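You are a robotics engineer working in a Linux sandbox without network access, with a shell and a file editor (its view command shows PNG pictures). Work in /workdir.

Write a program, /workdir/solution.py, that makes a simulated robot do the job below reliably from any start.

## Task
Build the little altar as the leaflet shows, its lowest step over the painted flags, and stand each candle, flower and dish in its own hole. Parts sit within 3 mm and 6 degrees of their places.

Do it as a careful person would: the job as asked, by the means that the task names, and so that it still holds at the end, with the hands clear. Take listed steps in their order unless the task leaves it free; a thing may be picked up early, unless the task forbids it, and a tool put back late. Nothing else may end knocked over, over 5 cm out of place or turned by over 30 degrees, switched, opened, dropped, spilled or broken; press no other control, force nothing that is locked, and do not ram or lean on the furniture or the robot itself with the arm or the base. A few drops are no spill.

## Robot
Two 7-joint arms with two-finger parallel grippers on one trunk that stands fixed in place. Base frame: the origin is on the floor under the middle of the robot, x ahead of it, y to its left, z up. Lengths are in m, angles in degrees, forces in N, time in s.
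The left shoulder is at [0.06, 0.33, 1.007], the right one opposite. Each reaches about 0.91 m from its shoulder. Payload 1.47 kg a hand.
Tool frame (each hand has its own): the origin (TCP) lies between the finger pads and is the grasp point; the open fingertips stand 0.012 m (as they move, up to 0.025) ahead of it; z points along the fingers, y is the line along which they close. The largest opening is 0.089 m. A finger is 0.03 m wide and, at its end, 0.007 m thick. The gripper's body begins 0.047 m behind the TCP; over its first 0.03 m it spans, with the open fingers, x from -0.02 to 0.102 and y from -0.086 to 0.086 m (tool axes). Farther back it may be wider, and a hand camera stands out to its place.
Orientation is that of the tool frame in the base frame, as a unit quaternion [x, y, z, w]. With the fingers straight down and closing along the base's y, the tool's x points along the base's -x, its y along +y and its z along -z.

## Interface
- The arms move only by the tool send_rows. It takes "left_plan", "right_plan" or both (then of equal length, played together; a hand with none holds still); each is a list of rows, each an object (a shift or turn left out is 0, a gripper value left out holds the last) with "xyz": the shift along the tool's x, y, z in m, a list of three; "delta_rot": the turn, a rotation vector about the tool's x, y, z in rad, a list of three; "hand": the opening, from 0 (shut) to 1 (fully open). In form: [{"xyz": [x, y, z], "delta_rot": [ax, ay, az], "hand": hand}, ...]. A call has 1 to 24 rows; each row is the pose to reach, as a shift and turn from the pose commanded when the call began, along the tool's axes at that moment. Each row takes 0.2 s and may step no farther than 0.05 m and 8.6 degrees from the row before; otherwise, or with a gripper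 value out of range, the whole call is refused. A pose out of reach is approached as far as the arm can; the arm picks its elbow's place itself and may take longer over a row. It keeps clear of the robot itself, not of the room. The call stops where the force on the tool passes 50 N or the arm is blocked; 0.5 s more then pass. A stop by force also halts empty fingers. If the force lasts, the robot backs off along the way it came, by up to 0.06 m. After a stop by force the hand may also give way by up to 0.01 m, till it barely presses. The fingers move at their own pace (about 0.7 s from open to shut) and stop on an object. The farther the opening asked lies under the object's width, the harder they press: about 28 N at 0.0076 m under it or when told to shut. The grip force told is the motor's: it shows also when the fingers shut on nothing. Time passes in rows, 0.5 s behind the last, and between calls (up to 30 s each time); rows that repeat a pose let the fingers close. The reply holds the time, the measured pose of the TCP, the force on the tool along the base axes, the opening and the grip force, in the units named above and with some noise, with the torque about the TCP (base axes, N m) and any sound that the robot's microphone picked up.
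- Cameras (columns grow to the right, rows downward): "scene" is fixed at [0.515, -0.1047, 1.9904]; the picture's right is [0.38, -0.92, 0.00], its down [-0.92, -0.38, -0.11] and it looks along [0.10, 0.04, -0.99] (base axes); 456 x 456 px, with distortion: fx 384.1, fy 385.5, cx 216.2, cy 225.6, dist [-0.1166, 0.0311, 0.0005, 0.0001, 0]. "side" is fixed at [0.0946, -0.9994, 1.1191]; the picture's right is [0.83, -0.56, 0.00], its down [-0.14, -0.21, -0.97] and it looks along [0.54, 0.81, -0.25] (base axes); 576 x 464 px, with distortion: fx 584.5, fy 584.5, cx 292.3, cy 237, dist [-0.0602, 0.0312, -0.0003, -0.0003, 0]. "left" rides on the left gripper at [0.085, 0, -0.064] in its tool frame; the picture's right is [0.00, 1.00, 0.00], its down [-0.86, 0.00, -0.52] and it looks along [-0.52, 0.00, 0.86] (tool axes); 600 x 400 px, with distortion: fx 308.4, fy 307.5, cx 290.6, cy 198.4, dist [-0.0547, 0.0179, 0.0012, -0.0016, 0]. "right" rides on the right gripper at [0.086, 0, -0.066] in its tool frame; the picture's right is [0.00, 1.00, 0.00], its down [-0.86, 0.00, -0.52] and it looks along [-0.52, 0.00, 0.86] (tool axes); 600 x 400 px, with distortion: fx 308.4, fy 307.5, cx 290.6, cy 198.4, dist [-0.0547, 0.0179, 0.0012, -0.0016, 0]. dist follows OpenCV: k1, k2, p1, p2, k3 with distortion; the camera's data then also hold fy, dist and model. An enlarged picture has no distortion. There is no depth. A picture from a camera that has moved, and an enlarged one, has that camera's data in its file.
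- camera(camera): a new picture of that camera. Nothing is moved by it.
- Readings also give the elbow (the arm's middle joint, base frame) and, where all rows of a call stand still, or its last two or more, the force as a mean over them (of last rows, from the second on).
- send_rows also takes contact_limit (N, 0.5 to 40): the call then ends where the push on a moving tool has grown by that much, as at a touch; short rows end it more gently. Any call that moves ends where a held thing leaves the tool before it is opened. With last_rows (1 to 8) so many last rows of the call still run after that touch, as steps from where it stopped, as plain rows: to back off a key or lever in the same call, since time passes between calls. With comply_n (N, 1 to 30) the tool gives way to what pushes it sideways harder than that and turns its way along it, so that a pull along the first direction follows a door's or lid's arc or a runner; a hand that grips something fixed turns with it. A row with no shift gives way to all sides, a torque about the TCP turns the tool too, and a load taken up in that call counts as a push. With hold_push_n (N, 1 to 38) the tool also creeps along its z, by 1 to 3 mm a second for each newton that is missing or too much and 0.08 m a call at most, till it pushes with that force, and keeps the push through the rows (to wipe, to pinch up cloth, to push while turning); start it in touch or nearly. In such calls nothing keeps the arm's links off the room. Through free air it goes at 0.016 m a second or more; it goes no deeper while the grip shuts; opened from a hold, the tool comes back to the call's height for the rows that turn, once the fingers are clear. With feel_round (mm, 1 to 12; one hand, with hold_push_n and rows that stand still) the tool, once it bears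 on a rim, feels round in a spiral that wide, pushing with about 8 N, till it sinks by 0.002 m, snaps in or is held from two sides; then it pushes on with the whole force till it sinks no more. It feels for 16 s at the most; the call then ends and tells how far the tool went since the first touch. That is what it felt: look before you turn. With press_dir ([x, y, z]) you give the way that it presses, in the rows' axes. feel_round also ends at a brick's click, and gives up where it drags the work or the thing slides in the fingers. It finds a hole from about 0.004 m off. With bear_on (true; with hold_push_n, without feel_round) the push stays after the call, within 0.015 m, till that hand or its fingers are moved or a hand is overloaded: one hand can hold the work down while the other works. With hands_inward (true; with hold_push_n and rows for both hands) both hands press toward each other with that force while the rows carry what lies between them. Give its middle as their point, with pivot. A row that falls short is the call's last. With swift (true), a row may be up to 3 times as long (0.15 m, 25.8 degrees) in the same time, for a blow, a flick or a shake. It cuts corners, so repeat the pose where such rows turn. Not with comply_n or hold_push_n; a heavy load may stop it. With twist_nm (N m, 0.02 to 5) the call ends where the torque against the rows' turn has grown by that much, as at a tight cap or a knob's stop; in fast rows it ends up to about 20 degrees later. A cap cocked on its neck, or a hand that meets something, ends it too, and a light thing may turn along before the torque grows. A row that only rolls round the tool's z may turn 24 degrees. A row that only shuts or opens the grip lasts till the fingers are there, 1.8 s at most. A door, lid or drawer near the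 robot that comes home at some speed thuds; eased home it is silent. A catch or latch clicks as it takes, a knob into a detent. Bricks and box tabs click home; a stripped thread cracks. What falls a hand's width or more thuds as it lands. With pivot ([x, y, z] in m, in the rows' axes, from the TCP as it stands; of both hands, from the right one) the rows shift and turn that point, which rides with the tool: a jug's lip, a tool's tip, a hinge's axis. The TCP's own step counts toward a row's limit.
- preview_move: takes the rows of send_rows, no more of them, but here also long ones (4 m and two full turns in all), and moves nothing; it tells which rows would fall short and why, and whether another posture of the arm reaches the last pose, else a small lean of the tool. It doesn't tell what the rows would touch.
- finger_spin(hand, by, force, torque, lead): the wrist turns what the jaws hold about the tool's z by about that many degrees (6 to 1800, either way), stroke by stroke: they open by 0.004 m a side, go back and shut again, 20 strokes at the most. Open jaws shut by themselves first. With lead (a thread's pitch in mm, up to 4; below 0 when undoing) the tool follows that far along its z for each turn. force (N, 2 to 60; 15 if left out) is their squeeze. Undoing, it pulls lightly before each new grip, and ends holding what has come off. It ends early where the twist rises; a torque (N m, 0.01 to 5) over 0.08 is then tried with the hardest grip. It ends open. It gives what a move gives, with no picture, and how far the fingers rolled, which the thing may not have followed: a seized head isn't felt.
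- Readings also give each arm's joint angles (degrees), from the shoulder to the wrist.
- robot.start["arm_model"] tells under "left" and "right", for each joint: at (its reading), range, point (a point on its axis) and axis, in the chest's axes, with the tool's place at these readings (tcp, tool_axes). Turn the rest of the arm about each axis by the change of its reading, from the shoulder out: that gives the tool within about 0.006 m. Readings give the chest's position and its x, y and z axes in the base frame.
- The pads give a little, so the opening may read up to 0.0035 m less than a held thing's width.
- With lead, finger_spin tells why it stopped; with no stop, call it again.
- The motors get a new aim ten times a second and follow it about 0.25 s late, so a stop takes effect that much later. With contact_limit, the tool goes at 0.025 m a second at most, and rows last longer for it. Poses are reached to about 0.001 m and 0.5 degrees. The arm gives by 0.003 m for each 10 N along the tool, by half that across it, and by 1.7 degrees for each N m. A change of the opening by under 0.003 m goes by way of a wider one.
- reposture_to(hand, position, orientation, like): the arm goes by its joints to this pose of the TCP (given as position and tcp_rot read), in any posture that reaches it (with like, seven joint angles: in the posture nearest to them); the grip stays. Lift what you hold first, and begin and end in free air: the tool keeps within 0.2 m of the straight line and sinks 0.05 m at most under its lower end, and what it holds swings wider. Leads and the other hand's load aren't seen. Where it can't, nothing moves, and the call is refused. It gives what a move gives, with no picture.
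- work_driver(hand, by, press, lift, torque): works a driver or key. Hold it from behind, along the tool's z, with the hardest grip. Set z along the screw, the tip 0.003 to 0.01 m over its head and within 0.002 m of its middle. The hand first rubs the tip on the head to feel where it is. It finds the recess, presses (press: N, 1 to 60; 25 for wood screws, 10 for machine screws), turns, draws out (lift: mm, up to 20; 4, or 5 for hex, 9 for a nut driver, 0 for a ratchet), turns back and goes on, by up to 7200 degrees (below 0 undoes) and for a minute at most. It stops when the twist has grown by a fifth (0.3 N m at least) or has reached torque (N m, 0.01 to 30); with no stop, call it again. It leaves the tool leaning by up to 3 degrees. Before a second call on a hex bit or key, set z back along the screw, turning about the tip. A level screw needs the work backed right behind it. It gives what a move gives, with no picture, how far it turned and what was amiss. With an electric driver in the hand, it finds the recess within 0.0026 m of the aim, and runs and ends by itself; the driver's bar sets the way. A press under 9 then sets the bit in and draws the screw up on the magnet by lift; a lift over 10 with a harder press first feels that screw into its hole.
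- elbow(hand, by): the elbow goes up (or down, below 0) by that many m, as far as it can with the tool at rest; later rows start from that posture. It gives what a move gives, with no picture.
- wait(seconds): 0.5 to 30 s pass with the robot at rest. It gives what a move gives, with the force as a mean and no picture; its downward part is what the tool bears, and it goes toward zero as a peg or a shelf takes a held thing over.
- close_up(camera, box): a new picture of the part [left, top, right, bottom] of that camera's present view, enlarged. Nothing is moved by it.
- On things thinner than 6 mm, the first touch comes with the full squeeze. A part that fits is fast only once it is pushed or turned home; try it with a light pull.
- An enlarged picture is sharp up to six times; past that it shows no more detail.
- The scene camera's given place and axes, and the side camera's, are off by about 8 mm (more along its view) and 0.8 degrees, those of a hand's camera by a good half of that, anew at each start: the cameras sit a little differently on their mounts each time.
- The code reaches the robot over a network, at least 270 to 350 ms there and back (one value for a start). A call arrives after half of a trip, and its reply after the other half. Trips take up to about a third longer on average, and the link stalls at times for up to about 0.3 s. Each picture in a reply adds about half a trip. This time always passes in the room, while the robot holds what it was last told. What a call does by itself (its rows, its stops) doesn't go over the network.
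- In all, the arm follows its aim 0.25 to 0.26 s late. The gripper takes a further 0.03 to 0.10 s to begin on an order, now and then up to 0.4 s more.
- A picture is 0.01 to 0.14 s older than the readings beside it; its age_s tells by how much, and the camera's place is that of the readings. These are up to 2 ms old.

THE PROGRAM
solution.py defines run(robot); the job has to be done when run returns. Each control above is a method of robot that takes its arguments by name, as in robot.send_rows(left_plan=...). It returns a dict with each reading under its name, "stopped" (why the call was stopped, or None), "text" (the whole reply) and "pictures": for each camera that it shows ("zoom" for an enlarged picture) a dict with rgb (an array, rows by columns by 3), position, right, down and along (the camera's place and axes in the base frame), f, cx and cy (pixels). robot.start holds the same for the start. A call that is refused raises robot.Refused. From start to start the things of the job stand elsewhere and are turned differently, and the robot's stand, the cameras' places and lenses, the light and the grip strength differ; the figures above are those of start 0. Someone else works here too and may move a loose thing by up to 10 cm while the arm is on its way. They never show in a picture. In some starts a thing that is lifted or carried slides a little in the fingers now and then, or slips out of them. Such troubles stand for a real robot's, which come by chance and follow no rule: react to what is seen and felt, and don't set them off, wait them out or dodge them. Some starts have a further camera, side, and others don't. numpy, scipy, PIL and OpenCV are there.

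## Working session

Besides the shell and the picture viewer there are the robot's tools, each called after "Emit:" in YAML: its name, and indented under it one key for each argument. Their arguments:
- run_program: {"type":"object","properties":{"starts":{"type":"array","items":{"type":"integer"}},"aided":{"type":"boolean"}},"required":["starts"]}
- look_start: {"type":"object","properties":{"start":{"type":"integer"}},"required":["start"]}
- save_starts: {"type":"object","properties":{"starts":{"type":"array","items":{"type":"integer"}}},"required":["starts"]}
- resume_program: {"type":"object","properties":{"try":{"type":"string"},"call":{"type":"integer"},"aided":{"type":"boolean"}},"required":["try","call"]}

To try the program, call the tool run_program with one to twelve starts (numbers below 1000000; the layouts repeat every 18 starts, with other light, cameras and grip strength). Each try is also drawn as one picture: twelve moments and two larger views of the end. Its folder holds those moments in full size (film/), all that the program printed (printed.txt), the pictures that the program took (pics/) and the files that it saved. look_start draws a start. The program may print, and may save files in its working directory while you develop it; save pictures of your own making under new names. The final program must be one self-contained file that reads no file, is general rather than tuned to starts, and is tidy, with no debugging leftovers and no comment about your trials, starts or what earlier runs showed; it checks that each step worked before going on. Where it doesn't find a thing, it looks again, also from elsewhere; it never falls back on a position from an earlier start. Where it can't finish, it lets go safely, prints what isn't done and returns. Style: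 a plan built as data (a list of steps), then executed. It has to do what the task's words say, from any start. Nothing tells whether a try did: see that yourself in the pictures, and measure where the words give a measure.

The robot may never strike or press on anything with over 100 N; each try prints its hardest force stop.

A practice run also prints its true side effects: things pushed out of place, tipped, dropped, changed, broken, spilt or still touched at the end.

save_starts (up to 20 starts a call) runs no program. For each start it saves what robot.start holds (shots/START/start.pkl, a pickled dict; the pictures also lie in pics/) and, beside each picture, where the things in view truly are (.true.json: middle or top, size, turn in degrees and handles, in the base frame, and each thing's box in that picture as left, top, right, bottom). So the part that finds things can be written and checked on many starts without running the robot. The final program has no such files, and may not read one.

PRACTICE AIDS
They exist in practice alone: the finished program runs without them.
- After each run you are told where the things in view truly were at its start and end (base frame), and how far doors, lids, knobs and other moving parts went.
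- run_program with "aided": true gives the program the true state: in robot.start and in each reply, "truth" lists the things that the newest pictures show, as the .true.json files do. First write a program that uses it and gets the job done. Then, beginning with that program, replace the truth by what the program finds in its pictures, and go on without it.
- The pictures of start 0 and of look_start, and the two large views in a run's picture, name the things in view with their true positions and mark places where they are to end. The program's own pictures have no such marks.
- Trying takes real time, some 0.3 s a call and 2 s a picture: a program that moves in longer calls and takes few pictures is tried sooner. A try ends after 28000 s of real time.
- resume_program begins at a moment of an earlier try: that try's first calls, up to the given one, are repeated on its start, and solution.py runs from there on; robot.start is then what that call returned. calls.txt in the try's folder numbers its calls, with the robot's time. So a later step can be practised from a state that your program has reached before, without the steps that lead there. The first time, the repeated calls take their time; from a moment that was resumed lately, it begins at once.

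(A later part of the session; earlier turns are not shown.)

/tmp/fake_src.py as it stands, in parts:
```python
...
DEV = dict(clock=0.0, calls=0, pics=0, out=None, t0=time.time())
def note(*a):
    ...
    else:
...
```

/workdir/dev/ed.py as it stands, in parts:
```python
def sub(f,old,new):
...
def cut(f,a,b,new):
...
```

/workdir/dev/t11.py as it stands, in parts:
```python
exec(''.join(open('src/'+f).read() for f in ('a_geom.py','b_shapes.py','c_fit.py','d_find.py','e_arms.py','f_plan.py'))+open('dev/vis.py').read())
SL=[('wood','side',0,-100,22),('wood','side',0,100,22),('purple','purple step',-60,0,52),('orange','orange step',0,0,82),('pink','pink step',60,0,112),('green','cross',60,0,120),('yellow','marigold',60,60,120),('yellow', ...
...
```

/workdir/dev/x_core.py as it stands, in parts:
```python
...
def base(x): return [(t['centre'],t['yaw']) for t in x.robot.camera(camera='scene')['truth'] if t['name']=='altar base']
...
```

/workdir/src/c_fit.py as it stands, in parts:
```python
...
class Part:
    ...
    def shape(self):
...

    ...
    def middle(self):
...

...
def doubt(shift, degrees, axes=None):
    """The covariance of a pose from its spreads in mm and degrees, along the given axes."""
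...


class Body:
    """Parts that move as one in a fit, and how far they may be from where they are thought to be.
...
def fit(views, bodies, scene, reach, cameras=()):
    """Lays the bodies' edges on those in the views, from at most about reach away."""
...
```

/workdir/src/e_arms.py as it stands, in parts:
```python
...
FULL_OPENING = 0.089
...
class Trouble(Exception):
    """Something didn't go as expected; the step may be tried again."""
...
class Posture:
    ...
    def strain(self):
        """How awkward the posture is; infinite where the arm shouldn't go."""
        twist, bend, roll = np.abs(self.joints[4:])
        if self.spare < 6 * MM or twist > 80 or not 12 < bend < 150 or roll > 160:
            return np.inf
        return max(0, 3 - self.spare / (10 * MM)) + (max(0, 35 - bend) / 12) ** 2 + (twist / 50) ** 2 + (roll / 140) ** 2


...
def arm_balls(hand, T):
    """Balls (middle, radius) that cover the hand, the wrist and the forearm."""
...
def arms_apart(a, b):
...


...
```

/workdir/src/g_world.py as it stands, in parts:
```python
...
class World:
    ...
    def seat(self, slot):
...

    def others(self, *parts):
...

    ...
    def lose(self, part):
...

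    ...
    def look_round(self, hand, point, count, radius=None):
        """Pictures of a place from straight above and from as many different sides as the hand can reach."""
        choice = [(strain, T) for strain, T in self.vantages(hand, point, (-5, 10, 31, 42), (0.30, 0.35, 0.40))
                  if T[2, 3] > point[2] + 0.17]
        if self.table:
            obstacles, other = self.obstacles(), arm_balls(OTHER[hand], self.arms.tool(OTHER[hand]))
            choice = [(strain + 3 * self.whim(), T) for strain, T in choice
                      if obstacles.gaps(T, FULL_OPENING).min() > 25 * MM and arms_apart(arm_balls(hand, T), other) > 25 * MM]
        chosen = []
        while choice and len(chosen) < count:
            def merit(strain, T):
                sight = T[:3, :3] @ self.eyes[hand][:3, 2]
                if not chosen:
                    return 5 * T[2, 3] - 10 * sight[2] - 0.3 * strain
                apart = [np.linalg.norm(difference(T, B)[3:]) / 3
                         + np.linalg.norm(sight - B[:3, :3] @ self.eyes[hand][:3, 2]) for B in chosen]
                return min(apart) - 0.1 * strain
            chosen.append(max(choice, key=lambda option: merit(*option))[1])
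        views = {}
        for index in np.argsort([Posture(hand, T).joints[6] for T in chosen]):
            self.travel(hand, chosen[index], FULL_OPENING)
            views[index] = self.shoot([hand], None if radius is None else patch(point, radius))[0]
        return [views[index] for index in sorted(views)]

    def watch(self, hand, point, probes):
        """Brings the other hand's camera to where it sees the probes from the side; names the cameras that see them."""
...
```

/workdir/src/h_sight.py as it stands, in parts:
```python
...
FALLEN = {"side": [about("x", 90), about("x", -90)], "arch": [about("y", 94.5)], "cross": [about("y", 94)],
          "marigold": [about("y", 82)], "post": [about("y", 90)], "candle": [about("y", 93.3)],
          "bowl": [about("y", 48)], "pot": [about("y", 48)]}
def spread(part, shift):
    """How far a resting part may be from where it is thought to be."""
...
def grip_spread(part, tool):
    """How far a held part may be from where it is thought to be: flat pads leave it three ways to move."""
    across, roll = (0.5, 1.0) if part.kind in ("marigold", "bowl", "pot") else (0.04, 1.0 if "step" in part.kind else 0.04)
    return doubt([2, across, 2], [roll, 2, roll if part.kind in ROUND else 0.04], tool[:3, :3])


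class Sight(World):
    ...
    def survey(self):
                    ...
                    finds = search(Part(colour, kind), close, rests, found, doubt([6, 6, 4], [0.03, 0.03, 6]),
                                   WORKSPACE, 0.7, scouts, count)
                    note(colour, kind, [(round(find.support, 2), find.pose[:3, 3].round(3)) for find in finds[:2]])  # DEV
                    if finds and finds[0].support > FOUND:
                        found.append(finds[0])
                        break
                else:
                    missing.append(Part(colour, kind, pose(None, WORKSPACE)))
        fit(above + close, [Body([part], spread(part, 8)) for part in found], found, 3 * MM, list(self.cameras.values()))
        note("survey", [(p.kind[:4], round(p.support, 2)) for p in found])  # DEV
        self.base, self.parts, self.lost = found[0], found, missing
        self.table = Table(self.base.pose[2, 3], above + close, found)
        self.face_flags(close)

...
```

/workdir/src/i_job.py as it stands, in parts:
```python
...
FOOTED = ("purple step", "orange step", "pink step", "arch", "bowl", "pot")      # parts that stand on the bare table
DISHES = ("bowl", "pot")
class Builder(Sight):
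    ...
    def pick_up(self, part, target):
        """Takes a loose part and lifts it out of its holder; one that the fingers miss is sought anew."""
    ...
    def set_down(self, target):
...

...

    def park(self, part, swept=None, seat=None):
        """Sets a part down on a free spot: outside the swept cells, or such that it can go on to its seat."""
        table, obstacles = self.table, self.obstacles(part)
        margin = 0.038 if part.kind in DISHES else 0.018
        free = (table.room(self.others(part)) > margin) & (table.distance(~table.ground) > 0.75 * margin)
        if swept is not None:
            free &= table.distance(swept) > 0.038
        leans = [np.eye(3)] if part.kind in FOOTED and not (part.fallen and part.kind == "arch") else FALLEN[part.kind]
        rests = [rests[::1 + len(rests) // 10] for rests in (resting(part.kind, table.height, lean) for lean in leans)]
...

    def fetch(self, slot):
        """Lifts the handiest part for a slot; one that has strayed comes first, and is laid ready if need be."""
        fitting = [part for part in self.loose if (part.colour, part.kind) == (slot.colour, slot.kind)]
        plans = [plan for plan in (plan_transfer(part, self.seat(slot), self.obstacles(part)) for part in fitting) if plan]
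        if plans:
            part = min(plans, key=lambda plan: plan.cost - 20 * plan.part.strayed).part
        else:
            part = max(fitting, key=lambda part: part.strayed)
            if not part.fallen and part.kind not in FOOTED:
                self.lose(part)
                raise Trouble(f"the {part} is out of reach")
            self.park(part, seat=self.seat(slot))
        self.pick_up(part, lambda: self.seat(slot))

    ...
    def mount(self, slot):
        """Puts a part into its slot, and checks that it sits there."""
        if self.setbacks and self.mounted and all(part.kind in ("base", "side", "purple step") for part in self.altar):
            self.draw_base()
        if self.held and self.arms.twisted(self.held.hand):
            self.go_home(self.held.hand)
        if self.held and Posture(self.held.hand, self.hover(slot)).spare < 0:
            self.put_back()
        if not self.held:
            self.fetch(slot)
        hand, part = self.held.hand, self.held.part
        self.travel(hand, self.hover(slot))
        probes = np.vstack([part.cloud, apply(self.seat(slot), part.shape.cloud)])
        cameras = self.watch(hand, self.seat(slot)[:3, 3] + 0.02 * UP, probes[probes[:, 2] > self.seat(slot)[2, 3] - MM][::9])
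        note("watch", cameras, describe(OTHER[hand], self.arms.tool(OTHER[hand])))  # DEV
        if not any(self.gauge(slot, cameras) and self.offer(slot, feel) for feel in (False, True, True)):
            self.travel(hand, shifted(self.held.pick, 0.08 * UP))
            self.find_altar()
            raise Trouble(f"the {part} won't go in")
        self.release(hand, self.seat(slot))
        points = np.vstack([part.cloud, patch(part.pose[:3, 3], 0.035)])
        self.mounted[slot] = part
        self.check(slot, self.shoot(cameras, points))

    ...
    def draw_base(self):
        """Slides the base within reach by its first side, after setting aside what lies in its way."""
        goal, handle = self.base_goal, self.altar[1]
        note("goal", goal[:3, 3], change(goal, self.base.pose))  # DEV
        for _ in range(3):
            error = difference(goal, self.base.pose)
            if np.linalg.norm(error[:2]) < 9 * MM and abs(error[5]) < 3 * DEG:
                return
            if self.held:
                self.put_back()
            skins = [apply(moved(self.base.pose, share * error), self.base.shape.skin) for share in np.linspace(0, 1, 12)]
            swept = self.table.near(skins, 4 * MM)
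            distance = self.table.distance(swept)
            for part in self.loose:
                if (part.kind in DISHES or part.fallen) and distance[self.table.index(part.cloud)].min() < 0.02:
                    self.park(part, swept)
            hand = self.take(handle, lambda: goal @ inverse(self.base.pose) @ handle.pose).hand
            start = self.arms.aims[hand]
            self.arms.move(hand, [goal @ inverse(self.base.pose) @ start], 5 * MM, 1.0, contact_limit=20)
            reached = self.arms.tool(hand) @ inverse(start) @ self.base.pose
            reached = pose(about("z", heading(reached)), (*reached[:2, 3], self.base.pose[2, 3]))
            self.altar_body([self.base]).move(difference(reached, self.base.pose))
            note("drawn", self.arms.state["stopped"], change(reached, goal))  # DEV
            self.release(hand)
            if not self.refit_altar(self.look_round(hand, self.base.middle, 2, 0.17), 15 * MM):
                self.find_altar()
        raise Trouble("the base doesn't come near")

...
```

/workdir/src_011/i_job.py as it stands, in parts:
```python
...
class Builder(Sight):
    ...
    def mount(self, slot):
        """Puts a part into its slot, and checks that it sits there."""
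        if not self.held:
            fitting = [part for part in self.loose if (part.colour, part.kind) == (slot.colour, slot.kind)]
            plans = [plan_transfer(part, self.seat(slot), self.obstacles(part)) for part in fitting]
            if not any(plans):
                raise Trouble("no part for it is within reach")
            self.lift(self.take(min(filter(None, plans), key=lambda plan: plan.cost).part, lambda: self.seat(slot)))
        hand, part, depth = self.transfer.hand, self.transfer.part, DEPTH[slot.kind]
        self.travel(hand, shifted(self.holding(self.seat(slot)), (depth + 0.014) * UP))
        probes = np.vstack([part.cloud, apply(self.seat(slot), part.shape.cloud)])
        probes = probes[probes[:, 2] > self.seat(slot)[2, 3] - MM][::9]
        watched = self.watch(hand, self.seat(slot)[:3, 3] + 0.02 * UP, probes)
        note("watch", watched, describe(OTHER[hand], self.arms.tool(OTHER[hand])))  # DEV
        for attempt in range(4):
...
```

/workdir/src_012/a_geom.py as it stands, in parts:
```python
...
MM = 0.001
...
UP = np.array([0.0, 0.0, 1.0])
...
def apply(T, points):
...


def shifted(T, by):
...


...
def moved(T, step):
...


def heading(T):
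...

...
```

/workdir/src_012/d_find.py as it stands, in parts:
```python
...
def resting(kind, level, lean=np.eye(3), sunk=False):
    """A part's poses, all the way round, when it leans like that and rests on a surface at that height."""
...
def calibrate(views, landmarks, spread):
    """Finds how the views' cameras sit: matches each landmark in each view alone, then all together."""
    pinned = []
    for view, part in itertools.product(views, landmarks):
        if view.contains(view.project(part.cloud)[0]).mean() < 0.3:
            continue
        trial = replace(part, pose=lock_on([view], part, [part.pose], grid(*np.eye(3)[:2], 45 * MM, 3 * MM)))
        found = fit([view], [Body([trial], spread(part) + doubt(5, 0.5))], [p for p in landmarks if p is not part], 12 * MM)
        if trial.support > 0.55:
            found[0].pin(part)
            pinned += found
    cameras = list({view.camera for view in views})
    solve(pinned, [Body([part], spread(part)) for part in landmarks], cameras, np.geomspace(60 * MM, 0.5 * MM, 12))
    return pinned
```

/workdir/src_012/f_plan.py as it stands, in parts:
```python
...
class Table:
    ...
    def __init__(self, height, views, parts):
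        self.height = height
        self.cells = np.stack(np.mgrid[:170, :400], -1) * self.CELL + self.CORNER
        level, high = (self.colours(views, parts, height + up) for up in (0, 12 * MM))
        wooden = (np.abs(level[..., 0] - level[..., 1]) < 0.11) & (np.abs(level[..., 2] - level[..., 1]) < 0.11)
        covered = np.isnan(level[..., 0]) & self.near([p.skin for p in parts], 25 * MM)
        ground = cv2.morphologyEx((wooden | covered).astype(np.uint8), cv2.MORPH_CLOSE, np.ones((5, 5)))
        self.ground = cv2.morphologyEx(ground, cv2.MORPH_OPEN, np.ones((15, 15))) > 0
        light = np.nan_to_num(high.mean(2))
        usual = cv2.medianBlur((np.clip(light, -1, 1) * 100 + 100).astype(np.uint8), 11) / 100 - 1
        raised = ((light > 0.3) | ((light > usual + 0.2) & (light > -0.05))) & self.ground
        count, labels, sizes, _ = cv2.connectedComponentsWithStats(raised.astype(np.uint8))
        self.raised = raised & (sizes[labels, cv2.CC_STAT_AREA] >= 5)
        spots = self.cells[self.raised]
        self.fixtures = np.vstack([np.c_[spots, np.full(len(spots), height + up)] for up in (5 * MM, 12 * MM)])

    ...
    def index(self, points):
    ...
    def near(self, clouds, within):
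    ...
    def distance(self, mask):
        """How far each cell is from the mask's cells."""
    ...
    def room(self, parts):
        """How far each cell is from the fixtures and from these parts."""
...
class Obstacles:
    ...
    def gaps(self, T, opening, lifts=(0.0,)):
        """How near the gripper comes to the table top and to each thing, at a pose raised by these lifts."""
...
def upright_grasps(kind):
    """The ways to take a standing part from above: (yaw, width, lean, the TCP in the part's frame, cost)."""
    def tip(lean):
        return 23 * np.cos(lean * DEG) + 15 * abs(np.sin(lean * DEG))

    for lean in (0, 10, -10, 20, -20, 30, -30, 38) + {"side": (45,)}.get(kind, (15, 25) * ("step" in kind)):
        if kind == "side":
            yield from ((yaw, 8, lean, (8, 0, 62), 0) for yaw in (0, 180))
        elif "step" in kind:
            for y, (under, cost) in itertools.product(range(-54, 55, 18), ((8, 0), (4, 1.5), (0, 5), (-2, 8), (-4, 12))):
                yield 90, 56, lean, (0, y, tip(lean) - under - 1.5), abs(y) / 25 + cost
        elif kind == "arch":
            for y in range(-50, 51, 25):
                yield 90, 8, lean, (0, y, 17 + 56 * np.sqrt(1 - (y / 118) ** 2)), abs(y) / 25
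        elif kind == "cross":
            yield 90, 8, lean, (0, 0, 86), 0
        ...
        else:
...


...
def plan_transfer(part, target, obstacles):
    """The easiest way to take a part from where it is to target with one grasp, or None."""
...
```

```bash
cd /workdir; cat > /tmp/e.py <<'E'
exec(open('dev/ed.py').read())
sub('d_find.py','''        found = fit([view], [Body([trial], spread(part) + doubt(5, 0.5))], [p for p in landmarks if p is not part], 12 * MM)
''','''        others = [other for other in landmarks if other is not part]
        found = fit([view], [Body([trial], spread(part) + doubt(5, 0.5))], others, 12 * MM)
''')
sub('e_arms.py','''        return max(0, 3 - self.spare / (10 * MM)) + (max(0, 35 - bend) / 12) ** 2 + (twist / 50) ** 2 + (roll / 140) ** 2
''','''        stretch = max(0, 3 - self.spare / (10 * MM))
        return stretch + (max(0, 35 - bend) / 12) ** 2 + (twist / 50) ** 2 + (roll / 140) ** 2
''')
sub('f_plan.py','''            for y, (under, cost) in itertools.product(range(-54, 55, 18), ((8, 0), (4, 1.5), (0, 5), (-2, 8), (-4, 12))):
''','''            depths = (8, 0), (4, 1.5), (0, 5), (-2, 8), (-4, 12)
            for y, (under, cost) in itertools.product(range(-54, 55, 18), depths):
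''')
sub('g_world.py','''                      if obstacles.gaps(T, FULL_OPENING).min() > 25 * MM and arms_apart(arm_balls(hand, T), other) > 25 * MM]
''','''                      if min(obstacles.gaps(T, FULL_OPENING).min(), arms_apart(arm_balls(hand, T), other)) > 25 * MM]
''')
sub('h_sight.py','''    across, roll = (0.5, 1.0) if part.kind in ("marigold", "bowl", "pot") else (0.04, 1.0 if "step" in part.kind else 0.04)
''','''    bulging = part.kind in ("marigold", "bowl", "pot")
    across, roll = 0.5 if bulging else 0.04, 1.0 if bulging or "step" in part.kind else 0.04
''')
sub('h_sight.py','''        fit(above + close, [Body([part], spread(part, 8)) for part in found], found, 3 * MM, list(self.cameras.values()))
''','''        bodies = [Body([part], spread(part, 8)) for part in found]
        fit(above + close, bodies, found, 3 * MM, list(self.cameras.values()))
''')
sub('i_job.py','''        plans = [plan for plan in (plan_transfer(part, self.seat(slot), self.obstacles(part)) for part in fitting) if plan]
        if plans:
            part = min(plans, key''','''        plans = [plan_transfer(part, self.seat(slot), self.obstacles(part)) for part in fitting]
        if any(plans):
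            part = min(filter(None, plans), key''')
sub('i_job.py','''        probes = np.vstack([part.cloud, apply(self.seat(slot), part.shape.cloud)])
        cameras = self.watch(hand, self.seat(slot)[:3, 3] + 0.02 * UP, probes[probes[:, 2] > self.seat(slot)[2, 3] - MM][::9])
''','''        seat = self.seat(slot)
        probes = np.vstack([part.cloud, apply(seat, part.shape.cloud)])
        cameras = self.watch(hand, seat[:3, 3] + 0.02 * UP, probes[probes[:, 2] > seat[2, 3] - MM][::9])
''')
sub('i_job.py','''            skins = [apply(moved(self.base.pose, share * error), self.base.shape.skin) for share in np.linspace(0, 1, 12)]
            swept = self.table.near(skins, 4 * MM)
''','''            track = [moved(self.base.pose, share * error) for share in np.linspace(0, 1, 12)]
            swept = self.table.near([apply(T, self.base.shape.skin) for T in track], 4 * MM)
''')
sub('f_plan.py','count, labels, sizes, _ =','_, labels, sizes, _ =')
cut('i_job.py','    def park(self','    def fetch(','''    def free_places(self, part, swept):
        """For each of some free spots of the table, nearest first, the poses in which a part fits there."""
        table, margin = self.table, 0.038 if part.kind in DISHES else 0.018
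        free = (table.room(self.others(part)) > margin) & (table.distance(~table.ground) > 0.75 * margin)
        if swept is not None:
            free &= table.distance(swept) > 0.038
        stands = part.kind in FOOTED and not (part.fallen and part.kind == "arch")
        rests = [resting(part.kind, table.height, lean) for lean in ([np.eye(3)] if stands else FALLEN[part.kind])]
        rests = [T for group in rests for T in group[::1 + len(group) // 10]]
        spots, used = table.cells[::3, ::3][(free & (table.cells[..., 0] < 0.72))[::3, ::3]], []
        for spot in spots[np.argsort(np.linalg.norm(spots - part.middle[:2], axis=1) + spots[:, 0])]:
            if all(np.linalg.norm(spot - other) > 0.06 for other in used):
                poses = [shifted(T, np.r_[spot - apply(T, part.shape.middle)[:2], 0]) for T in rests]
                poses = [T for T in poses if free[table.index(apply(T, part.shape.cloud))].all()]
                if poses:
                    used.append(spot)
                    yield spot, poses

    def park(self, part, swept=None, seat=None):
        """Sets a part down on a free spot: outside the swept cells, or such that it can go on to its seat."""
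        obstacles, options = self.obstacles(part), []
        for spot, poses in itertools.islice(self.free_places(part, swept), 12):
            for T in poses:
                plans = [plan_transfer(part, T, obstacles)]
                if plans[0] and seat is not None:
                    plans.append(plan_transfer(replace(part, pose=T), seat, obstacles))
                if all(plans):
                    options.append((sum(plan.cost for plan in plans) + 8 * np.linalg.norm(spot - part.middle[:2]), T))
            if len(options) >= 4:
                break
        if not options:
            self.lose(part)
            raise Trouble(f"the {part} can't be brought to a better place")
        target = min(options, key=lambda option: option[0])[1]
        note("park", part.kind, target[:3, 3], heading(target))  # DEV
        self.pick_up(part, lambda: target)
        self.set_down(target)

''')
E
python3 /tmp/e.py; ./build.sh dev; export OMP_NUM_THREADS=1
(timeout 1500 python3 dev/fake.py 5 "10=drop:12:0.6:0.3:170:94,19=slide:14:4:5:8" > /tmp/f5.txt 2>&1 &)
sleep 5; timeout 560 python3 dev/fake.py 17 "6=drop:10:0.6:0.3:-60:0:90,17=drop:10:0.58:0.3:100:94.5" > /tmp/f9.txt 2>&1; for f in /tmp/f5.txt /tmp/f9.txt; do grep -E "fake: [^gs]|hits|TROUBLE|mounted|Stopped|built|Error|park|settled|seek.*0\.[5-9][0-9]\)" $f | grep -v "bowl\|pot" | cut -c1-170 | head -20; echo; done
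```

```text
1935 solution.py
   fake: DROP cross
[202 p45 368s c83] TROUBLE the green cross slipped out of the fingers 
[217 p49 396s c86] settled 0.05 (9.6 10.8 -31.7|5.5 2.1 0.8)
[257 p62 455s c93] seek green cross 94 0.751 [((0.94), array([0.56, 0.31, 0.75]))]
[257 p62 455s c94] park cross [0.58 0.21 0.75] 85.26315789473682
   fake: released cross [0.58 0.21 0.75] tilt 94
   fake: SLIDE
The altar is built.
18 mounted

   fake: DROP side
[118 p25 215s c68] TROUBLE the wood side slipped out of the fingers 
[133 p29 245s c70] settled 0.03 (5.0 7.0 14.6|2.6 6.3 -0.5)
[172 p42 306s c130] seek wood side 90 0.744 [((0.54), array([0.56, 0.28, 0.74]))]
[179 p43 318s c168] TROUBLE the fingers shut to 0 mm on the wood side 
[194 p47 346s c171] settled 0.53 (-0.3 -0.2 0.8|0.3 -0.6 -0.0)
[194 p47 346s c189] seek wood side 90 0.744 [((0.54), array([0.56, 0.28, 0.74])), ((0.17), array([0.59, 0.37, 0.74]))]
[194 p47 346s c201] seek wood side 90 0.763 [((0.92), array([0.56, 0.28, 0.74])), ((0.14), array([0.56, 0.28, 0.76]))]
[194 p47 346s c202] TROUBLE the wood side can't be brought to a better place 
[207 p51 368s c204] settled 0.93 (0.0 0.0 0.0|0.1 -0.1 0.0)
[207 p51 368s c204] TROUBLE the wood side can't be brought to a better place 
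[221 p55 396s c207] settled 0.93 (-0.0 -0.1 -0.2|-0.0 0.1 -0.0)
[221 p55 396s c207] TROUBLE the wood side can't be brought to a better place 
[234 p59 418s c210] settled 0.94 (0.0 0.0 -0.1|-0.1 0.2 0.0)
[234 p59 418s c210] TROUBLE the wood side can't be brought to a better place 
Stopped, because the wood side can't be brought to a better place. Not done:
1 mounted
```

Emit:
run_program:
  starts: [101,102,103,104,105,106,107,108,109,110,111,112]
  aided: true

```text
start 101: the program ran to its end; ended at 1200 s after 510 calls; force stops 0; side effects: none; picture: runs/013_start101/film.png
truly, at the start (base frame, m): altar base middle [0.742, -0.088, 0.751], turned -91.0 degrees; stepped side middle [0.845, -0.272, 0.8], turned -90.0 degrees; stepped side middle [0.845, -0.328, 0.8], turned -90.0 degrees; altar step middle [0.735, 0.17, 0.756], turned -1.0 degrees; altar step middle [0.761, 0.374, 0.756], turned 3.0 degrees; altar step middle [0.687, 0.249, 0.756], turned 0.0 degrees; wooden cross middle [0.695, -0.32, 0.799], turned -90.0 degrees; arch post middle [0.645, -0.27, 0.791], turned -90.0 degrees; potted marigold middle [0.695, -0.27, 0.772], turned -90.0 degrees; altar candle middle [0.645, -0.32, 0.773], turned -90.0 degrees; altar candle middle [0.595, -0.32, 0.773], turned -90.0 degrees; gourd bowl middle [0.571, 0.011, 0.753], turned -106.0 degrees; arch post middle [0.645, -0.37, 0.791], turned -90.0 degrees; potted marigold middle [0.695, -0.37, 0.772], turned -90.0 degrees; altar candle middle [0.595, -0.27, 0.773], turned -90.0 degrees; altar candle middle [0.595, -0.37, 0.773], turned -90.0 degrees
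truly, at the end (base frame, m): altar base middle [0.628, -0.061, 0.751], turned -91.0 degrees; stepped side middle [0.629, 0.039, 0.802], turned -91.0 degrees; stepped side middle [0.627, -0.161, 0.802], turned -91.0 degrees; altar step middle [0.568, -0.06, 0.796], turned -90.0 degrees; altar step middle [0.629, -0.06, 0.826], turned -91.0 degrees; altar step middle [0.688, -0.061, 0.856], turned -91.0 degrees; wooden cross middle [0.688, -0.061, 0.903], turned -90.0 degrees; arch post middle [0.689, 0.057, 0.895], turned -90.0 degrees; potted marigold middle [0.688, -0.001, 0.877], turned -61.0 degrees; altar candle middle [0.628, -0.132, 0.847], turned 10.0 degrees; altar candle middle [0.629, -0.036, 0.847], turned 0.0 degrees; gourd bowl middle [0.567, -0.129, 0.807], turned -150.0 degrees; arch post middle [0.687, -0.179, 0.895], turned -78.0 degrees; potted marigold middle [0.688, -0.122, 0.877], turned -59.0 degrees; altar candle middle [0.63, 0.012, 0.847], turned 1.0 degrees; altar candle middle [0.629, -0.084, 0.847], turned 12.0 degrees
The altar is built.

start 102: the program ran to its end; ended at 1191 s after 499 calls; force stops 0; side effects: none; picture: runs/013_start102/film.png
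truly, at the start (base frame, m): altar base middle [0.79, -0.064, 0.751], turned -95.0 degrees; stepped side middle [0.845, -0.272, 0.8], turned -90.0 degrees; stepped side middle [0.845, -0.328, 0.8], turned -90.0 degrees; altar step middle [0.741, 0.164, 0.756], turned 2.0 degrees; altar step middle [0.666, 0.378, 0.756], turned -6.0 degrees; altar step middle [0.698, 0.281, 0.756], turned 3.0 degrees; wooden cross middle [0.695, -0.32, 0.799], turned -90.0 degrees; arch post middle [0.645, -0.27, 0.791], turned -90.0 degrees; potted marigold middle [0.695, -0.27, 0.772], turned -90.0 degrees; altar candle middle [0.645, -0.32, 0.773], turned -90.0 degrees; altar candle middle [0.595, -0.32, 0.773], turned -90.0 degrees; gourd bowl middle [0.608, 0.044, 0.753], turned -84.0 degrees; arch post middle [0.645, -0.37, 0.791], turned -90.0 degrees; potted marigold middle [0.695, -0.37, 0.772], turned -90.0 degrees; altar candle middle [0.595, -0.27, 0.773], turned -90.0 degrees; altar candle middle [0.595, -0.37, 0.773], turned -90.0 degrees
truly, at the end (base frame, m): altar base middle [0.626, -0.062, 0.751], turned -91.0 degrees; stepped side middle [0.628, 0.038, 0.802], turned -91.0 degrees; stepped side middle [0.626, -0.162, 0.802], turned -91.0 degrees; altar step middle [0.567, -0.062, 0.796], turned -91.0 degrees; altar step middle [0.627, -0.062, 0.826], turned -91.0 degrees; altar step middle [0.687, -0.063, 0.856], turned -91.0 degrees; wooden cross middle [0.687, -0.063, 0.903], turned -90.0 degrees; arch post middle [0.688, 0.055, 0.895], turned -90.0 degrees; potted marigold middle [0.687, -0.003, 0.877], turned -62.0 degrees; altar candle middle [0.626, -0.134, 0.847], turned 8.0 degrees; altar candle middle [0.627, -0.038, 0.847], turned 5.0 degrees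; gourd bowl middle [0.567, -0.13, 0.807], turned -90.0 degrees; arch post middle [0.686, -0.181, 0.895], turned -74.0 degrees; potted marigold middle [0.686, -0.123, 0.877], turned -62.0 degrees; altar candle middle [0.628, 0.01, 0.847], turned 2.0 degrees; altar candle middle [0.626, -0.086, 0.847], turned 14.0 degrees
The altar is built.

start 103: the program ran to its end; ended at 1166 s after 493 calls; force stops 0; side effects: none; picture: runs/013_start103/film.png
truly, at the start (base frame, m): altar base middle [0.759, -0.037, 0.751], turned -90.0 degrees; stepped side middle [0.845, -0.272, 0.8], turned -90.0 degrees; stepped side middle [0.845, -0.328, 0.8], turned -90.0 degrees; altar step middle [0.702, 0.164, 0.756], turned 4.0 degrees; altar step middle [0.737, 0.391, 0.754], turned 5.0 degrees; altar step middle [0.701, 0.266, 0.756], turned 0.0 degrees; wooden cross middle [0.695, -0.32, 0.799], turned -90.0 degrees; arch post middle [0.645, -0.27, 0.791], turned -90.0 degrees; potted marigold middle [0.695, -0.27, 0.772], turned -90.0 degrees; altar candle middle [0.645, -0.32, 0.773], turned -90.0 degrees; altar candle middle [0.595, -0.32, 0.773], turned -90.0 degrees; gourd bowl middle [0.61, 0.059, 0.753], turned -83.0 degrees; arch post middle [0.645, -0.37, 0.791], turned -90.0 degrees; potted marigold middle [0.695, -0.37, 0.772], turned -90.0 degrees; altar candle middle [0.595, -0.27, 0.773], turned -90.0 degrees; altar candle middle [0.595, -0.37, 0.773], turned -90.0 degrees
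truly, at the end (base frame, m): altar base middle [0.626, -0.059, 0.751], turned -91.0 degrees; stepped side middle [0.627, 0.041, 0.802], turned -91.0 degrees; stepped side middle [0.625, -0.159, 0.802], turned -91.0 degrees; altar step middle [0.566, -0.059, 0.796], turned -90.0 degrees; altar step middle [0.626, -0.06, 0.826], turned -90.0 degrees; altar step middle [0.686, -0.06, 0.856], turned -91.0 degrees; wooden cross middle [0.686, -0.059, 0.903], turned -91.0 degrees; arch post middle [0.688, 0.058, 0.895], turned -90.0 degrees; potted marigold middle [0.685, -0.12, 0.877], turned -75.0 degrees; altar candle middle [0.626, -0.131, 0.847], turned 9.0 degrees; altar candle middle [0.626, -0.083, 0.847], turned 10.0 degrees; gourd bowl middle [0.567, 0.008, 0.807], turned -104.0 degrees; arch post middle [0.684, -0.178, 0.895], turned -74.0 degrees; potted marigold middle [0.686, 0.001, 0.877], turned -32.0 degrees; altar candle middle [0.627, 0.013, 0.847], turned -4.0 degrees; altar candle middle [0.626, -0.035, 0.847], turned 10.0 degrees
The altar is built.

start 104: the program ran to its end; ended at 1163 s after 501 calls; force stops 0; side effects: none; picture: runs/013_start104/film.png
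truly, at the start (base frame, m): altar base middle [0.772, -0.058, 0.751], turned -77.0 degrees; stepped side middle [0.845, -0.272, 0.8], turned -90.0 degrees; stepped side middle [0.845, -0.328, 0.8], turned -90.0 degrees; altar step middle [0.719, 0.17, 0.756], turned 1.0 degrees; altar step middle [0.736, 0.343, 0.756], turned 0.0 degrees; altar step middle [0.72, 0.263, 0.756], turned 2.0 degrees; wooden cross middle [0.695, -0.32, 0.799], turned -90.0 degrees; arch post middle [0.645, -0.27, 0.791], turned -90.0 degrees; potted marigold middle [0.695, -0.27, 0.772], turned -90.0 degrees; altar candle middle [0.645, -0.32, 0.773], turned -90.0 degrees; altar candle middle [0.595, -0.32, 0.773], turned -90.0 degrees; gourd bowl middle [0.588, -0.004, 0.753], turned -91.0 degrees; arch post middle [0.645, -0.37, 0.791], turned -90.0 degrees; potted marigold middle [0.695, -0.37, 0.772], turned -90.0 degrees; altar candle middle [0.595, -0.27, 0.773], turned -90.0 degrees; altar candle middle [0.595, -0.37, 0.773], turned -90.0 degrees
truly, at the end (base frame, m): altar base middle [0.628, -0.06, 0.751], turned -91.0 degrees; stepped side middle [0.629, 0.04, 0.802], turned -91.0 degrees; stepped side middle [0.627, -0.16, 0.802], turned -91.0 degrees; altar step middle [0.569, -0.059, 0.796], turned -91.0 degrees; altar step middle [0.628, -0.06, 0.826], turned -90.0 degrees; altar step middle [0.688, -0.06, 0.856], turned -90.0 degrees; wooden cross middle [0.688, -0.06, 0.903], turned -90.0 degrees; arch post middle [0.688, 0.058, 0.895], turned -89.0 degrees; potted marigold middle [0.688, 0.0, 0.877], turned -59.0 degrees; altar candle middle [0.628, -0.132, 0.847], turned 2.0 degrees; altar candle middle [0.629, -0.084, 0.847], turned 10.0 degrees; gourd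 bowl middle [0.569, 0.01, 0.807], turned -107.0 degrees; arch post middle [0.688, -0.178, 0.895], turned -73.0 degrees; potted marigold middle [0.688, -0.119, 0.877], turned -62.0 degrees; altar candle middle [0.629, 0.013, 0.847], turned -4.0 degrees; altar candle middle [0.629, -0.036, 0.847], turned 16.0 degrees
The altar is built.

start 105: the program ran to its end; ended at 1175 s after 501 calls; force stops 0; side effects: none; picture: runs/013_start105/film.png
truly, at the start (base frame, m): altar base middle [0.789, -0.062, 0.751], turned -70.0 degrees; stepped side middle [0.845, -0.272, 0.8], turned -90.0 degrees; stepped side middle [0.845, -0.328, 0.8], turned -90.0 degrees; altar step middle [0.741, 0.161, 0.756], turned 1.0 degrees; altar step middle [0.74, 0.393, 0.754], turned -1.0 degrees; altar step middle [0.758, 0.268, 0.756], turned 0.0 degrees; wooden cross middle [0.695, -0.32, 0.799], turned -90.0 degrees; arch post middle [0.645, -0.27, 0.791], turned -90.0 degrees; potted marigold middle [0.695, -0.27, 0.772], turned -90.0 degrees; altar candle middle [0.645, -0.32, 0.773], turned -90.0 degrees; altar candle middle [0.595, -0.32, 0.773], turned -90.0 degrees; gourd bowl middle [0.585, 0.071, 0.753], turned -76.0 degrees; arch post middle [0.645, -0.37, 0.791], turned -90.0 degrees; potted marigold middle [0.695, -0.37, 0.772], turned -90.0 degrees; altar candle middle [0.595, -0.27, 0.773], turned -90.0 degrees; altar candle middle [0.595, -0.37, 0.773], turned -90.0 degrees
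truly, at the end (base frame, m): altar base middle [0.624, -0.059, 0.751], turned -91.0 degrees; stepped side middle [0.623, -0.159, 0.802], turned -90.0 degrees; stepped side middle [0.625, 0.041, 0.802], turned -90.0 degrees; altar step middle [0.564, -0.059, 0.796], turned -91.0 degrees; altar step middle [0.624, -0.059, 0.826], turned -90.0 degrees; altar step middle [0.684, -0.06, 0.856], turned -91.0 degrees; wooden cross middle [0.684, -0.06, 0.903], turned -91.0 degrees; arch post middle [0.685, 0.058, 0.895], turned -89.0 degrees; potted marigold middle [0.685, 0.0, 0.877], turned -49.0 degrees; altar candle middle [0.624, -0.131, 0.847], turned 8.0 degrees; altar candle middle [0.625, -0.035, 0.847], turned 13.0 degrees; gourd bowl middle [0.564, -0.127, 0.807], turned -105.0 degrees; arch post middle [0.682, -0.178, 0.895], turned -79.0 degrees; potted marigold middle [0.683, -0.12, 0.877], turned -63.0 degrees; altar candle middle [0.625, 0.013, 0.847], turned -3.0 degrees; altar candle middle [0.625, -0.083, 0.847], turned 15.0 degrees
The altar is built.

start 106: the program ran to its end; ended at 1103 s after 393 calls; force stops 0; side effects: none; picture: runs/013_start106/film.png
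truly, at the start (base frame, m): altar base middle [0.807, -0.025, 0.751], turned -93.0 degrees; stepped side middle [0.845, -0.272, 0.8], turned -90.0 degrees; stepped side middle [0.845, -0.328, 0.8], turned -90.0 degrees; altar step middle [0.722, 0.175, 0.756], turned 0.0 degrees; altar step middle [0.773, 0.373, 0.756], turned -1.0 degrees; altar step middle [0.737, 0.285, 0.756], turned -2.0 degrees; wooden cross middle [0.695, -0.32, 0.799], turned -90.0 degrees; arch post middle [0.645, -0.27, 0.791], turned -90.0 degrees; potted marigold middle [0.695, -0.27, 0.772], turned -90.0 degrees; altar candle middle [0.645, -0.32, 0.773], turned -90.0 degrees; altar candle middle [0.595, -0.32, 0.773], turned -90.0 degrees; gourd bowl middle [0.598, 0.091, 0.753], turned -119.0 degrees; arch post middle [0.645, -0.37, 0.791], turned -90.0 degrees; potted marigold middle [0.695, -0.37, 0.772], turned -90.0 degrees; altar candle middle [0.595, -0.27, 0.773], turned -90.0 degrees; altar candle middle [0.595, -0.37, 0.773], turned -90.0 degrees
truly, at the end (base frame, m): altar base middle [0.699, -0.06, 0.751], turned -91.0 degrees; stepped side middle [0.697, -0.16, 0.802], turned -91.0 degrees; stepped side middle [0.7, 0.04, 0.802], turned -91.0 degrees; altar step middle [0.638, -0.06, 0.796], turned -91.0 degrees; altar step middle [0.699, -0.061, 0.826], turned -91.0 degrees; altar step middle [0.671, 0.13, 0.754], turned -2.0 degrees; wooden cross middle [0.695, -0.32, 0.799], turned -90.0 degrees; arch post middle [0.645, -0.27, 0.791], turned -90.0 degrees; potted marigold middle [0.695, -0.27, 0.772], turned -90.0 degrees; altar candle middle [0.645, -0.32, 0.773], turned -90.0 degrees; altar candle middle [0.595, -0.32, 0.773], turned -90.0 degrees; gourd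 bowl middle [0.568, 0.376, 0.753], turned -90.0 degrees; arch post middle [0.645, -0.37, 0.791], turned -90.0 degrees; potted marigold middle [0.695, -0.37, 0.772], turned -90.0 degrees; altar candle middle [0.595, -0.27, 0.773], turned -90.0 degrees; altar candle middle [0.595, -0.37, 0.773], turned -90.0 degrees
Stopped, because the pink step can't be brought to a better place. Not done:
   mount pink step at (60, 0, 112)
   mount green cross at (60, 0, 120)
   mount yellow marigold at (60, -60, 120)
   mount yellow marigold at (60, 60, 120)
   mount wood post at (60, -118, 120)
   mount wood post at (60, 118, 120)
   mount green arch at (60, 0, 190)
   mount white candle at (0, -72, 90)
   mount blue candle at (0, -24, 90)
   mount blue candle at (0, 24, 90)
   mount white candle at (0, 72, 90)
   mount red pot at (-60, 0, 60)
   mount cream bowl at (-60, -68, 60)
   mount cream bowl at (-60, 68, 60)
   inspect

start 107: the program ran to its end; ended at 1149 s after 501 calls; force stops 0; side effects: none; picture: runs/013_start107/film.png
truly, at the start (base frame, m): altar base middle [0.791, -0.053, 0.751], turned -115.0 degrees; stepped side middle [0.845, -0.272, 0.8], turned -90.0 degrees; stepped side middle [0.845, -0.328, 0.8], turned -90.0 degrees; altar step middle [0.701, 0.171, 0.756], turned 2.0 degrees; altar step middle [0.722, 0.371, 0.756], turned -1.0 degrees; altar step middle [0.701, 0.258, 0.756], turned 1.0 degrees; wooden cross middle [0.695, -0.32, 0.799], turned -90.0 degrees; arch post middle [0.645, -0.27, 0.791], turned -90.0 degrees; potted marigold middle [0.695, -0.27, 0.772], turned -90.0 degrees; altar candle middle [0.645, -0.32, 0.773], turned -90.0 degrees; altar candle middle [0.595, -0.32, 0.773], turned -90.0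 degrees; gourd bowl middle [0.59, 0.083, 0.753], turned -86.0 degrees; arch post middle [0.645, -0.37, 0.791], turned -90.0 degrees; potted marigold middle [0.695, -0.37, 0.772], turned -90.0 degrees; altar candle middle [0.595, -0.27, 0.773], turned -90.0 degrees; altar candle middle [0.595, -0.37, 0.773], turned -90.0 degrees
truly, at the end (base frame, m): altar base middle [0.628, -0.059, 0.751], turned -91.0 degrees; stepped side middle [0.626, -0.159, 0.802], turned -91.0 degrees; stepped side middle [0.63, 0.041, 0.802], turned -91.0 degrees; altar step middle [0.569, -0.058, 0.796], turned -91.0 degrees; altar step middle [0.629, -0.059, 0.826], turned -91.0 degrees; altar step middle [0.689, -0.06, 0.856], turned -91.0 degrees; wooden cross middle [0.689, -0.06, 0.903], turned -91.0 degrees; arch post middle [0.692, 0.058, 0.895], turned -90.0 degrees; potted marigold middle [0.687, -0.12, 0.877], turned -76.0 degrees; altar candle middle [0.628, -0.131, 0.847], turned 9.0 degrees; altar candle middle [0.629, -0.035, 0.847], turned 13.0 degrees; gourd bowl middle [0.571, 0.009, 0.807], turned -118.0 degrees; arch post middle [0.686, -0.178, 0.895], turned -80.0 degrees; potted marigold middle [0.69, 0.0, 0.877], turned -32.0 degrees; altar candle middle [0.631, 0.014, 0.847], turned -7.0 degrees; altar candle middle [0.629, -0.082, 0.847], turned 14.0 degrees
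The altar is built.

start 108: the program ran to its end; ended at 1134 s after 492 calls; force stops 0; side effects: none; picture: runs/013_start108/film.png
truly, at the start (base frame, m): altar base middle [0.764, -0.029, 0.751], turned -91.0 degrees; stepped side middle [0.845, -0.272, 0.8], turned -90.0 degrees; stepped side middle [0.845, -0.328, 0.8], turned -90.0 degrees; altar step middle [0.723, 0.167, 0.756], turned 0.0 degrees; altar step middle [0.741, 0.369, 0.756], turned 5.0 degrees; altar step middle [0.776, 0.261, 0.756], turned 2.0 degrees; wooden cross middle [0.695, -0.32, 0.799], turned -90.0 degrees; arch post middle [0.645, -0.27, 0.791], turned -90.0 degrees; potted marigold middle [0.695, -0.27, 0.772], turned -90.0 degrees; altar candle middle [0.645, -0.32, 0.773], turned -90.0 degrees; altar candle middle [0.595, -0.32, 0.773], turned -90.0 degrees; gourd bowl middle [0.592, 0.076, 0.753], turned -71.0 degrees; arch post middle [0.645, -0.37, 0.791], turned -90.0 degrees; potted marigold middle [0.695, -0.37, 0.772], turned -90.0 degrees; altar candle middle [0.595, -0.27, 0.773], turned -90.0 degrees; altar candle middle [0.595, -0.37, 0.773], turned -90.0 degrees
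truly, at the end (base frame, m): altar base middle [0.63, -0.06, 0.751], turned -91.0 degrees; stepped side middle [0.632, 0.04, 0.802], turned -91.0 degrees; stepped side middle [0.628, -0.16, 0.802], turned -91.0 degrees; altar step middle [0.57, -0.059, 0.796], turned -91.0 degrees; altar step middle [0.631, -0.06, 0.826], turned -91.0 degrees; altar step middle [0.69, -0.061, 0.856], turned -91.0 degrees; wooden cross middle [0.691, -0.061, 0.903], turned -91.0 degrees; arch post middle [0.692, 0.057, 0.895], turned -87.0 degrees; potted marigold middle [0.691, -0.001, 0.877], turned -61.0 degrees; altar candle middle [0.629, -0.132, 0.847], turned 13.0 degrees; altar candle middle [0.631, -0.035, 0.847], turned 12.0 degrees; gourd bowl middle [0.571, 0.009, 0.807], turned -102.0 degrees; arch post middle [0.688, -0.179, 0.895], turned -76.0 degrees; potted marigold middle [0.689, -0.121, 0.877], turned -63.0 degrees; altar candle middle [0.632, 0.012, 0.847], turned -7.0 degrees; altar candle middle [0.631, -0.084, 0.847], turned 11.0 degrees
The altar is built.

start 109: the program ran to its end; ended at 1178 s after 491 calls; force stops 0; side effects: none; picture: runs/013_start109/film.png
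truly, at the start (base frame, m): altar base middle [0.795, -0.028, 0.751], turned -90.0 degrees; stepped side middle [0.845, -0.272, 0.8], turned -90.0 degrees; stepped side middle [0.845, -0.328, 0.8], turned -90.0 degrees; altar step middle [0.74, 0.163, 0.756], turned 1.0 degrees; altar step middle [0.74, 0.347, 0.756], turned 0.0 degrees; altar step middle [0.72, 0.257, 0.756], turned 5.0 degrees; wooden cross middle [0.695, -0.32, 0.799], turned -90.0 degrees; arch post middle [0.645, -0.27, 0.791], turned -90.0 degrees; potted marigold middle [0.695, -0.27, 0.772], turned -90.0 degrees; altar candle middle [0.645, -0.32, 0.773], turned -90.0 degrees; altar candle middle [0.595, -0.32, 0.773], turned -90.0 degrees; gourd bowl middle [0.597, 0.074, 0.753], turned -109.0 degrees; arch post middle [0.645, -0.37, 0.791], turned -90.0 degrees; potted marigold middle [0.695, -0.37, 0.772], turned -90.0 degrees; altar candle middle [0.595, -0.27, 0.773], turned -90.0 degrees; altar candle middle [0.595, -0.37, 0.773], turned -90.0 degrees
truly, at the end (base frame, m): altar base middle [0.627, -0.07, 0.751], turned -91.0 degrees; stepped side middle [0.626, -0.17, 0.802], turned -91.0 degrees; stepped side middle [0.628, 0.03, 0.802], turned -91.0 degrees; altar step middle [0.567, -0.069, 0.796], turned -91.0 degrees; altar step middle [0.628, -0.07, 0.826], turned -91.0 degrees; altar step middle [0.687, -0.07, 0.856], turned -90.0 degrees; wooden cross middle [0.687, -0.071, 0.903], turned -91.0 degrees; arch post middle [0.688, 0.047, 0.895], turned -120.0 degrees; potted marigold middle [0.687, -0.01, 0.877], turned -62.0 degrees; altar candle middle [0.629, 0.002, 0.847], turned -17.0 degrees; altar candle middle [0.628, -0.046, 0.847], turned 1.0 degrees; gourd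 bowl middle [0.566, -0.137, 0.807], turned -140.0 degrees; arch post middle [0.686, -0.188, 0.895], turned -80.0 degrees; potted marigold middle [0.686, -0.13, 0.877], turned -79.0 degrees; altar candle middle [0.627, -0.142, 0.847], turned -4.0 degrees; altar candle middle [0.628, -0.094, 0.847], turned 15.0 degrees
The altar is built.

start 110: the program ran to its end; ended at 1306 s after 565 calls; force stops 0; side effects: none; picture: runs/013_start110/film.png
truly, at the start (base frame, m): altar base middle [0.796, -0.053, 0.751], turned -103.0 degrees; stepped side middle [0.845, -0.272, 0.8], turned -90.0 degrees; stepped side middle [0.845, -0.328, 0.8], turned -90.0 degrees; altar step middle [0.742, 0.174, 0.756], turned -3.0 degrees; altar step middle [0.683, 0.344, 0.754], turned 2.0 degrees; altar step middle [0.779, 0.26, 0.756], turned 1.0 degrees; wooden cross middle [0.695, -0.32, 0.799], turned -90.0 degrees; arch post middle [0.645, -0.27, 0.791], turned -90.0 degrees; potted marigold middle [0.695, -0.27, 0.772], turned -90.0 degrees; altar candle middle [0.645, -0.32, 0.773], turned -90.0 degrees; altar candle middle [0.595, -0.32, 0.773], turned -90.0 degrees; gourd bowl middle [0.562, 0.067, 0.753], turned -83.0 degrees; arch post middle [0.645, -0.37, 0.791], turned -90.0 degrees; potted marigold middle [0.695, -0.37, 0.772], turned -90.0 degrees; altar candle middle [0.595, -0.27, 0.773], turned -90.0 degrees; altar candle middle [0.595, -0.37, 0.773], turned -90.0 degrees
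truly, at the end (base frame, m): altar base middle [0.627, -0.059, 0.751], turned -91.0 degrees; stepped side middle [0.625, -0.159, 0.802], turned -91.0 degrees; stepped side middle [0.628, 0.041, 0.802], turned -91.0 degrees; altar step middle [0.567, -0.058, 0.796], turned -91.0 degrees; altar step middle [0.627, -0.06, 0.826], turned -91.0 degrees; altar step middle [0.687, -0.06, 0.856], turned -91.0 degrees; wooden cross middle [0.686, -0.06, 0.903], turned -91.0 degrees; arch post middle [0.688, 0.058, 0.895], turned -75.0 degrees; potted marigold middle [0.686, -0.12, 0.877], turned -75.0 degrees; altar candle middle [0.626, -0.131, 0.847], turned 11.0 degrees; altar candle middle [0.628, -0.035, 0.847], turned 2.0 degrees; gourd bowl middle [0.568, 0.01, 0.807], turned -104.0 degrees; arch post middle [0.685, -0.178, 0.895], turned -73.0 degrees; potted marigold middle [0.688, 0.0, 0.877], turned -40.0 degrees; altar candle middle [0.629, 0.012, 0.847], turned 6.0 degrees; altar candle middle [0.627, -0.083, 0.847], turned 12.0 degrees
The altar is built.

start 111: the program ran to its end; ended at 1262 s after 539 calls; force stops 0; side effects: none; picture: runs/013_start111/film.png
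truly, at the start (base frame, m): altar base middle [0.79, -0.061, 0.751], turned -92.0 degrees; stepped side middle [0.845, -0.272, 0.8], turned -90.0 degrees; stepped side middle [0.845, -0.328, 0.8], turned -90.0 degrees; altar step middle [0.737, 0.144, 0.756], turned -1.0 degrees; altar step middle [0.703, 0.343, 0.756], turned 1.0 degrees; altar step middle [0.706, 0.246, 0.756], turned 1.0 degrees; wooden cross middle [0.695, -0.32, 0.799], turned -90.0 degrees; arch post middle [0.645, -0.27, 0.791], turned -90.0 degrees; potted marigold middle [0.695, -0.27, 0.772], turned -90.0 degrees; altar candle middle [0.645, -0.32, 0.773], turned -90.0 degrees; altar candle middle [0.595, -0.32, 0.773], turned -90.0 degrees; gourd bowl middle [0.64, 0.061, 0.753], turned -90.0 degrees; arch post middle [0.645, -0.37, 0.791], turned -90.0 degrees; potted marigold middle [0.695, -0.37, 0.772], turned -90.0 degrees; altar candle middle [0.595, -0.27, 0.773], turned -90.0 degrees; altar candle middle [0.595, -0.37, 0.773], turned -90.0 degrees
truly, at the end (base frame, m): altar base middle [0.627, -0.061, 0.751], turned -91.0 degrees; stepped side middle [0.63, 0.04, 0.802], turned -91.0 degrees; stepped side middle [0.626, -0.16, 0.802], turned -91.0 degrees; altar step middle [0.568, -0.06, 0.796], turned -91.0 degrees; altar step middle [0.628, -0.06, 0.826], turned -91.0 degrees; altar step middle [0.688, -0.061, 0.856], turned -91.0 degrees; wooden cross middle [0.688, -0.061, 0.903], turned -91.0 degrees; arch post middle [0.689, 0.057, 0.895], turned -81.0 degrees; potted marigold middle [0.689, -0.001, 0.877], turned -60.0 degrees; altar candle middle [0.628, -0.132, 0.847], turned 10.0 degrees; altar candle middle [0.629, -0.036, 0.847], turned 0.0 degrees;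 gourd bowl middle [0.57, 0.008, 0.807], turned -104.0 degrees; arch post middle [0.686, -0.179, 0.895], turned -80.0 degrees; potted marigold middle [0.687, -0.121, 0.877], turned -70.0 degrees; altar candle middle [0.63, 0.012, 0.847], turned 8.0 degrees; altar candle middle [0.628, -0.084, 0.847], turned 12.0 degrees
The altar is built.

start 112: the program ran to its end; ended at 1139 s after 501 calls; force stops 0; side effects: none; picture: runs/013_start112/film.png
truly, at the start (base frame, m): altar base middle [0.756, -0.061, 0.751], turned -86.0 degrees; stepped side middle [0.845, -0.272, 0.8], turned -90.0 degrees; stepped side middle [0.845, -0.328, 0.8], turned -90.0 degrees; altar step middle [0.7, 0.156, 0.756], turned -1.0 degrees; altar step middle [0.74, 0.347, 0.756], turned 0.0 degrees; altar step middle [0.723, 0.254, 0.756], turned 3.0 degrees; wooden cross middle [0.695, -0.32, 0.799], turned -90.0 degrees; arch post middle [0.645, -0.27, 0.791], turned -90.0 degrees; potted marigold middle [0.695, -0.27, 0.772], turned -90.0 degrees; altar candle middle [0.645, -0.32, 0.773], turned -90.0 degrees; altar candle middle [0.595, -0.32, 0.773], turned -90.0 degrees; gourd bowl middle [0.558, 0.063, 0.753], turned -84.0 degrees; arch post middle [0.645, -0.37, 0.791], turned -90.0 degrees; potted marigold middle [0.695, -0.37, 0.772], turned -90.0 degrees; altar candle middle [0.595, -0.27, 0.773], turned -90.0 degrees; altar candle middle [0.595, -0.37, 0.773], turned -90.0 degrees
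truly, at the end (base frame, m): altar base middle [0.629, -0.06, 0.751], turned -91.0 degrees; stepped side middle [0.629, 0.04, 0.802], turned -91.0 degrees; stepped side middle [0.628, -0.16, 0.802], turned -91.0 degrees; altar step middle [0.568, -0.06, 0.796], turned -90.0 degrees; altar step middle [0.628, -0.06, 0.826], turned -90.0 degrees; altar step middle [0.689, -0.061, 0.856], turned -90.0 degrees; wooden cross middle [0.688, -0.06, 0.903], turned -90.0 degrees; arch post middle [0.689, 0.057, 0.895], turned -86.0 degrees; potted marigold middle [0.688, -0.001, 0.877], turned -56.0 degrees; altar candle middle [0.628, -0.132, 0.847], turned 0.0 degrees; altar candle middle [0.629, -0.036, 0.847], turned 13.0 degrees; gourd bowl middle [0.569, 0.008, 0.807], turned -111.0 degrees; arch post middle [0.688, -0.179, 0.895], turned -74.0 degrees; potted marigold middle [0.689, -0.121, 0.877], turned -59.0 degrees; altar candle middle [0.628, 0.012, 0.847], turned -4.0 degrees; altar candle middle [0.628, -0.084, 0.847], turned 13.0 degrees
The altar is built.
```

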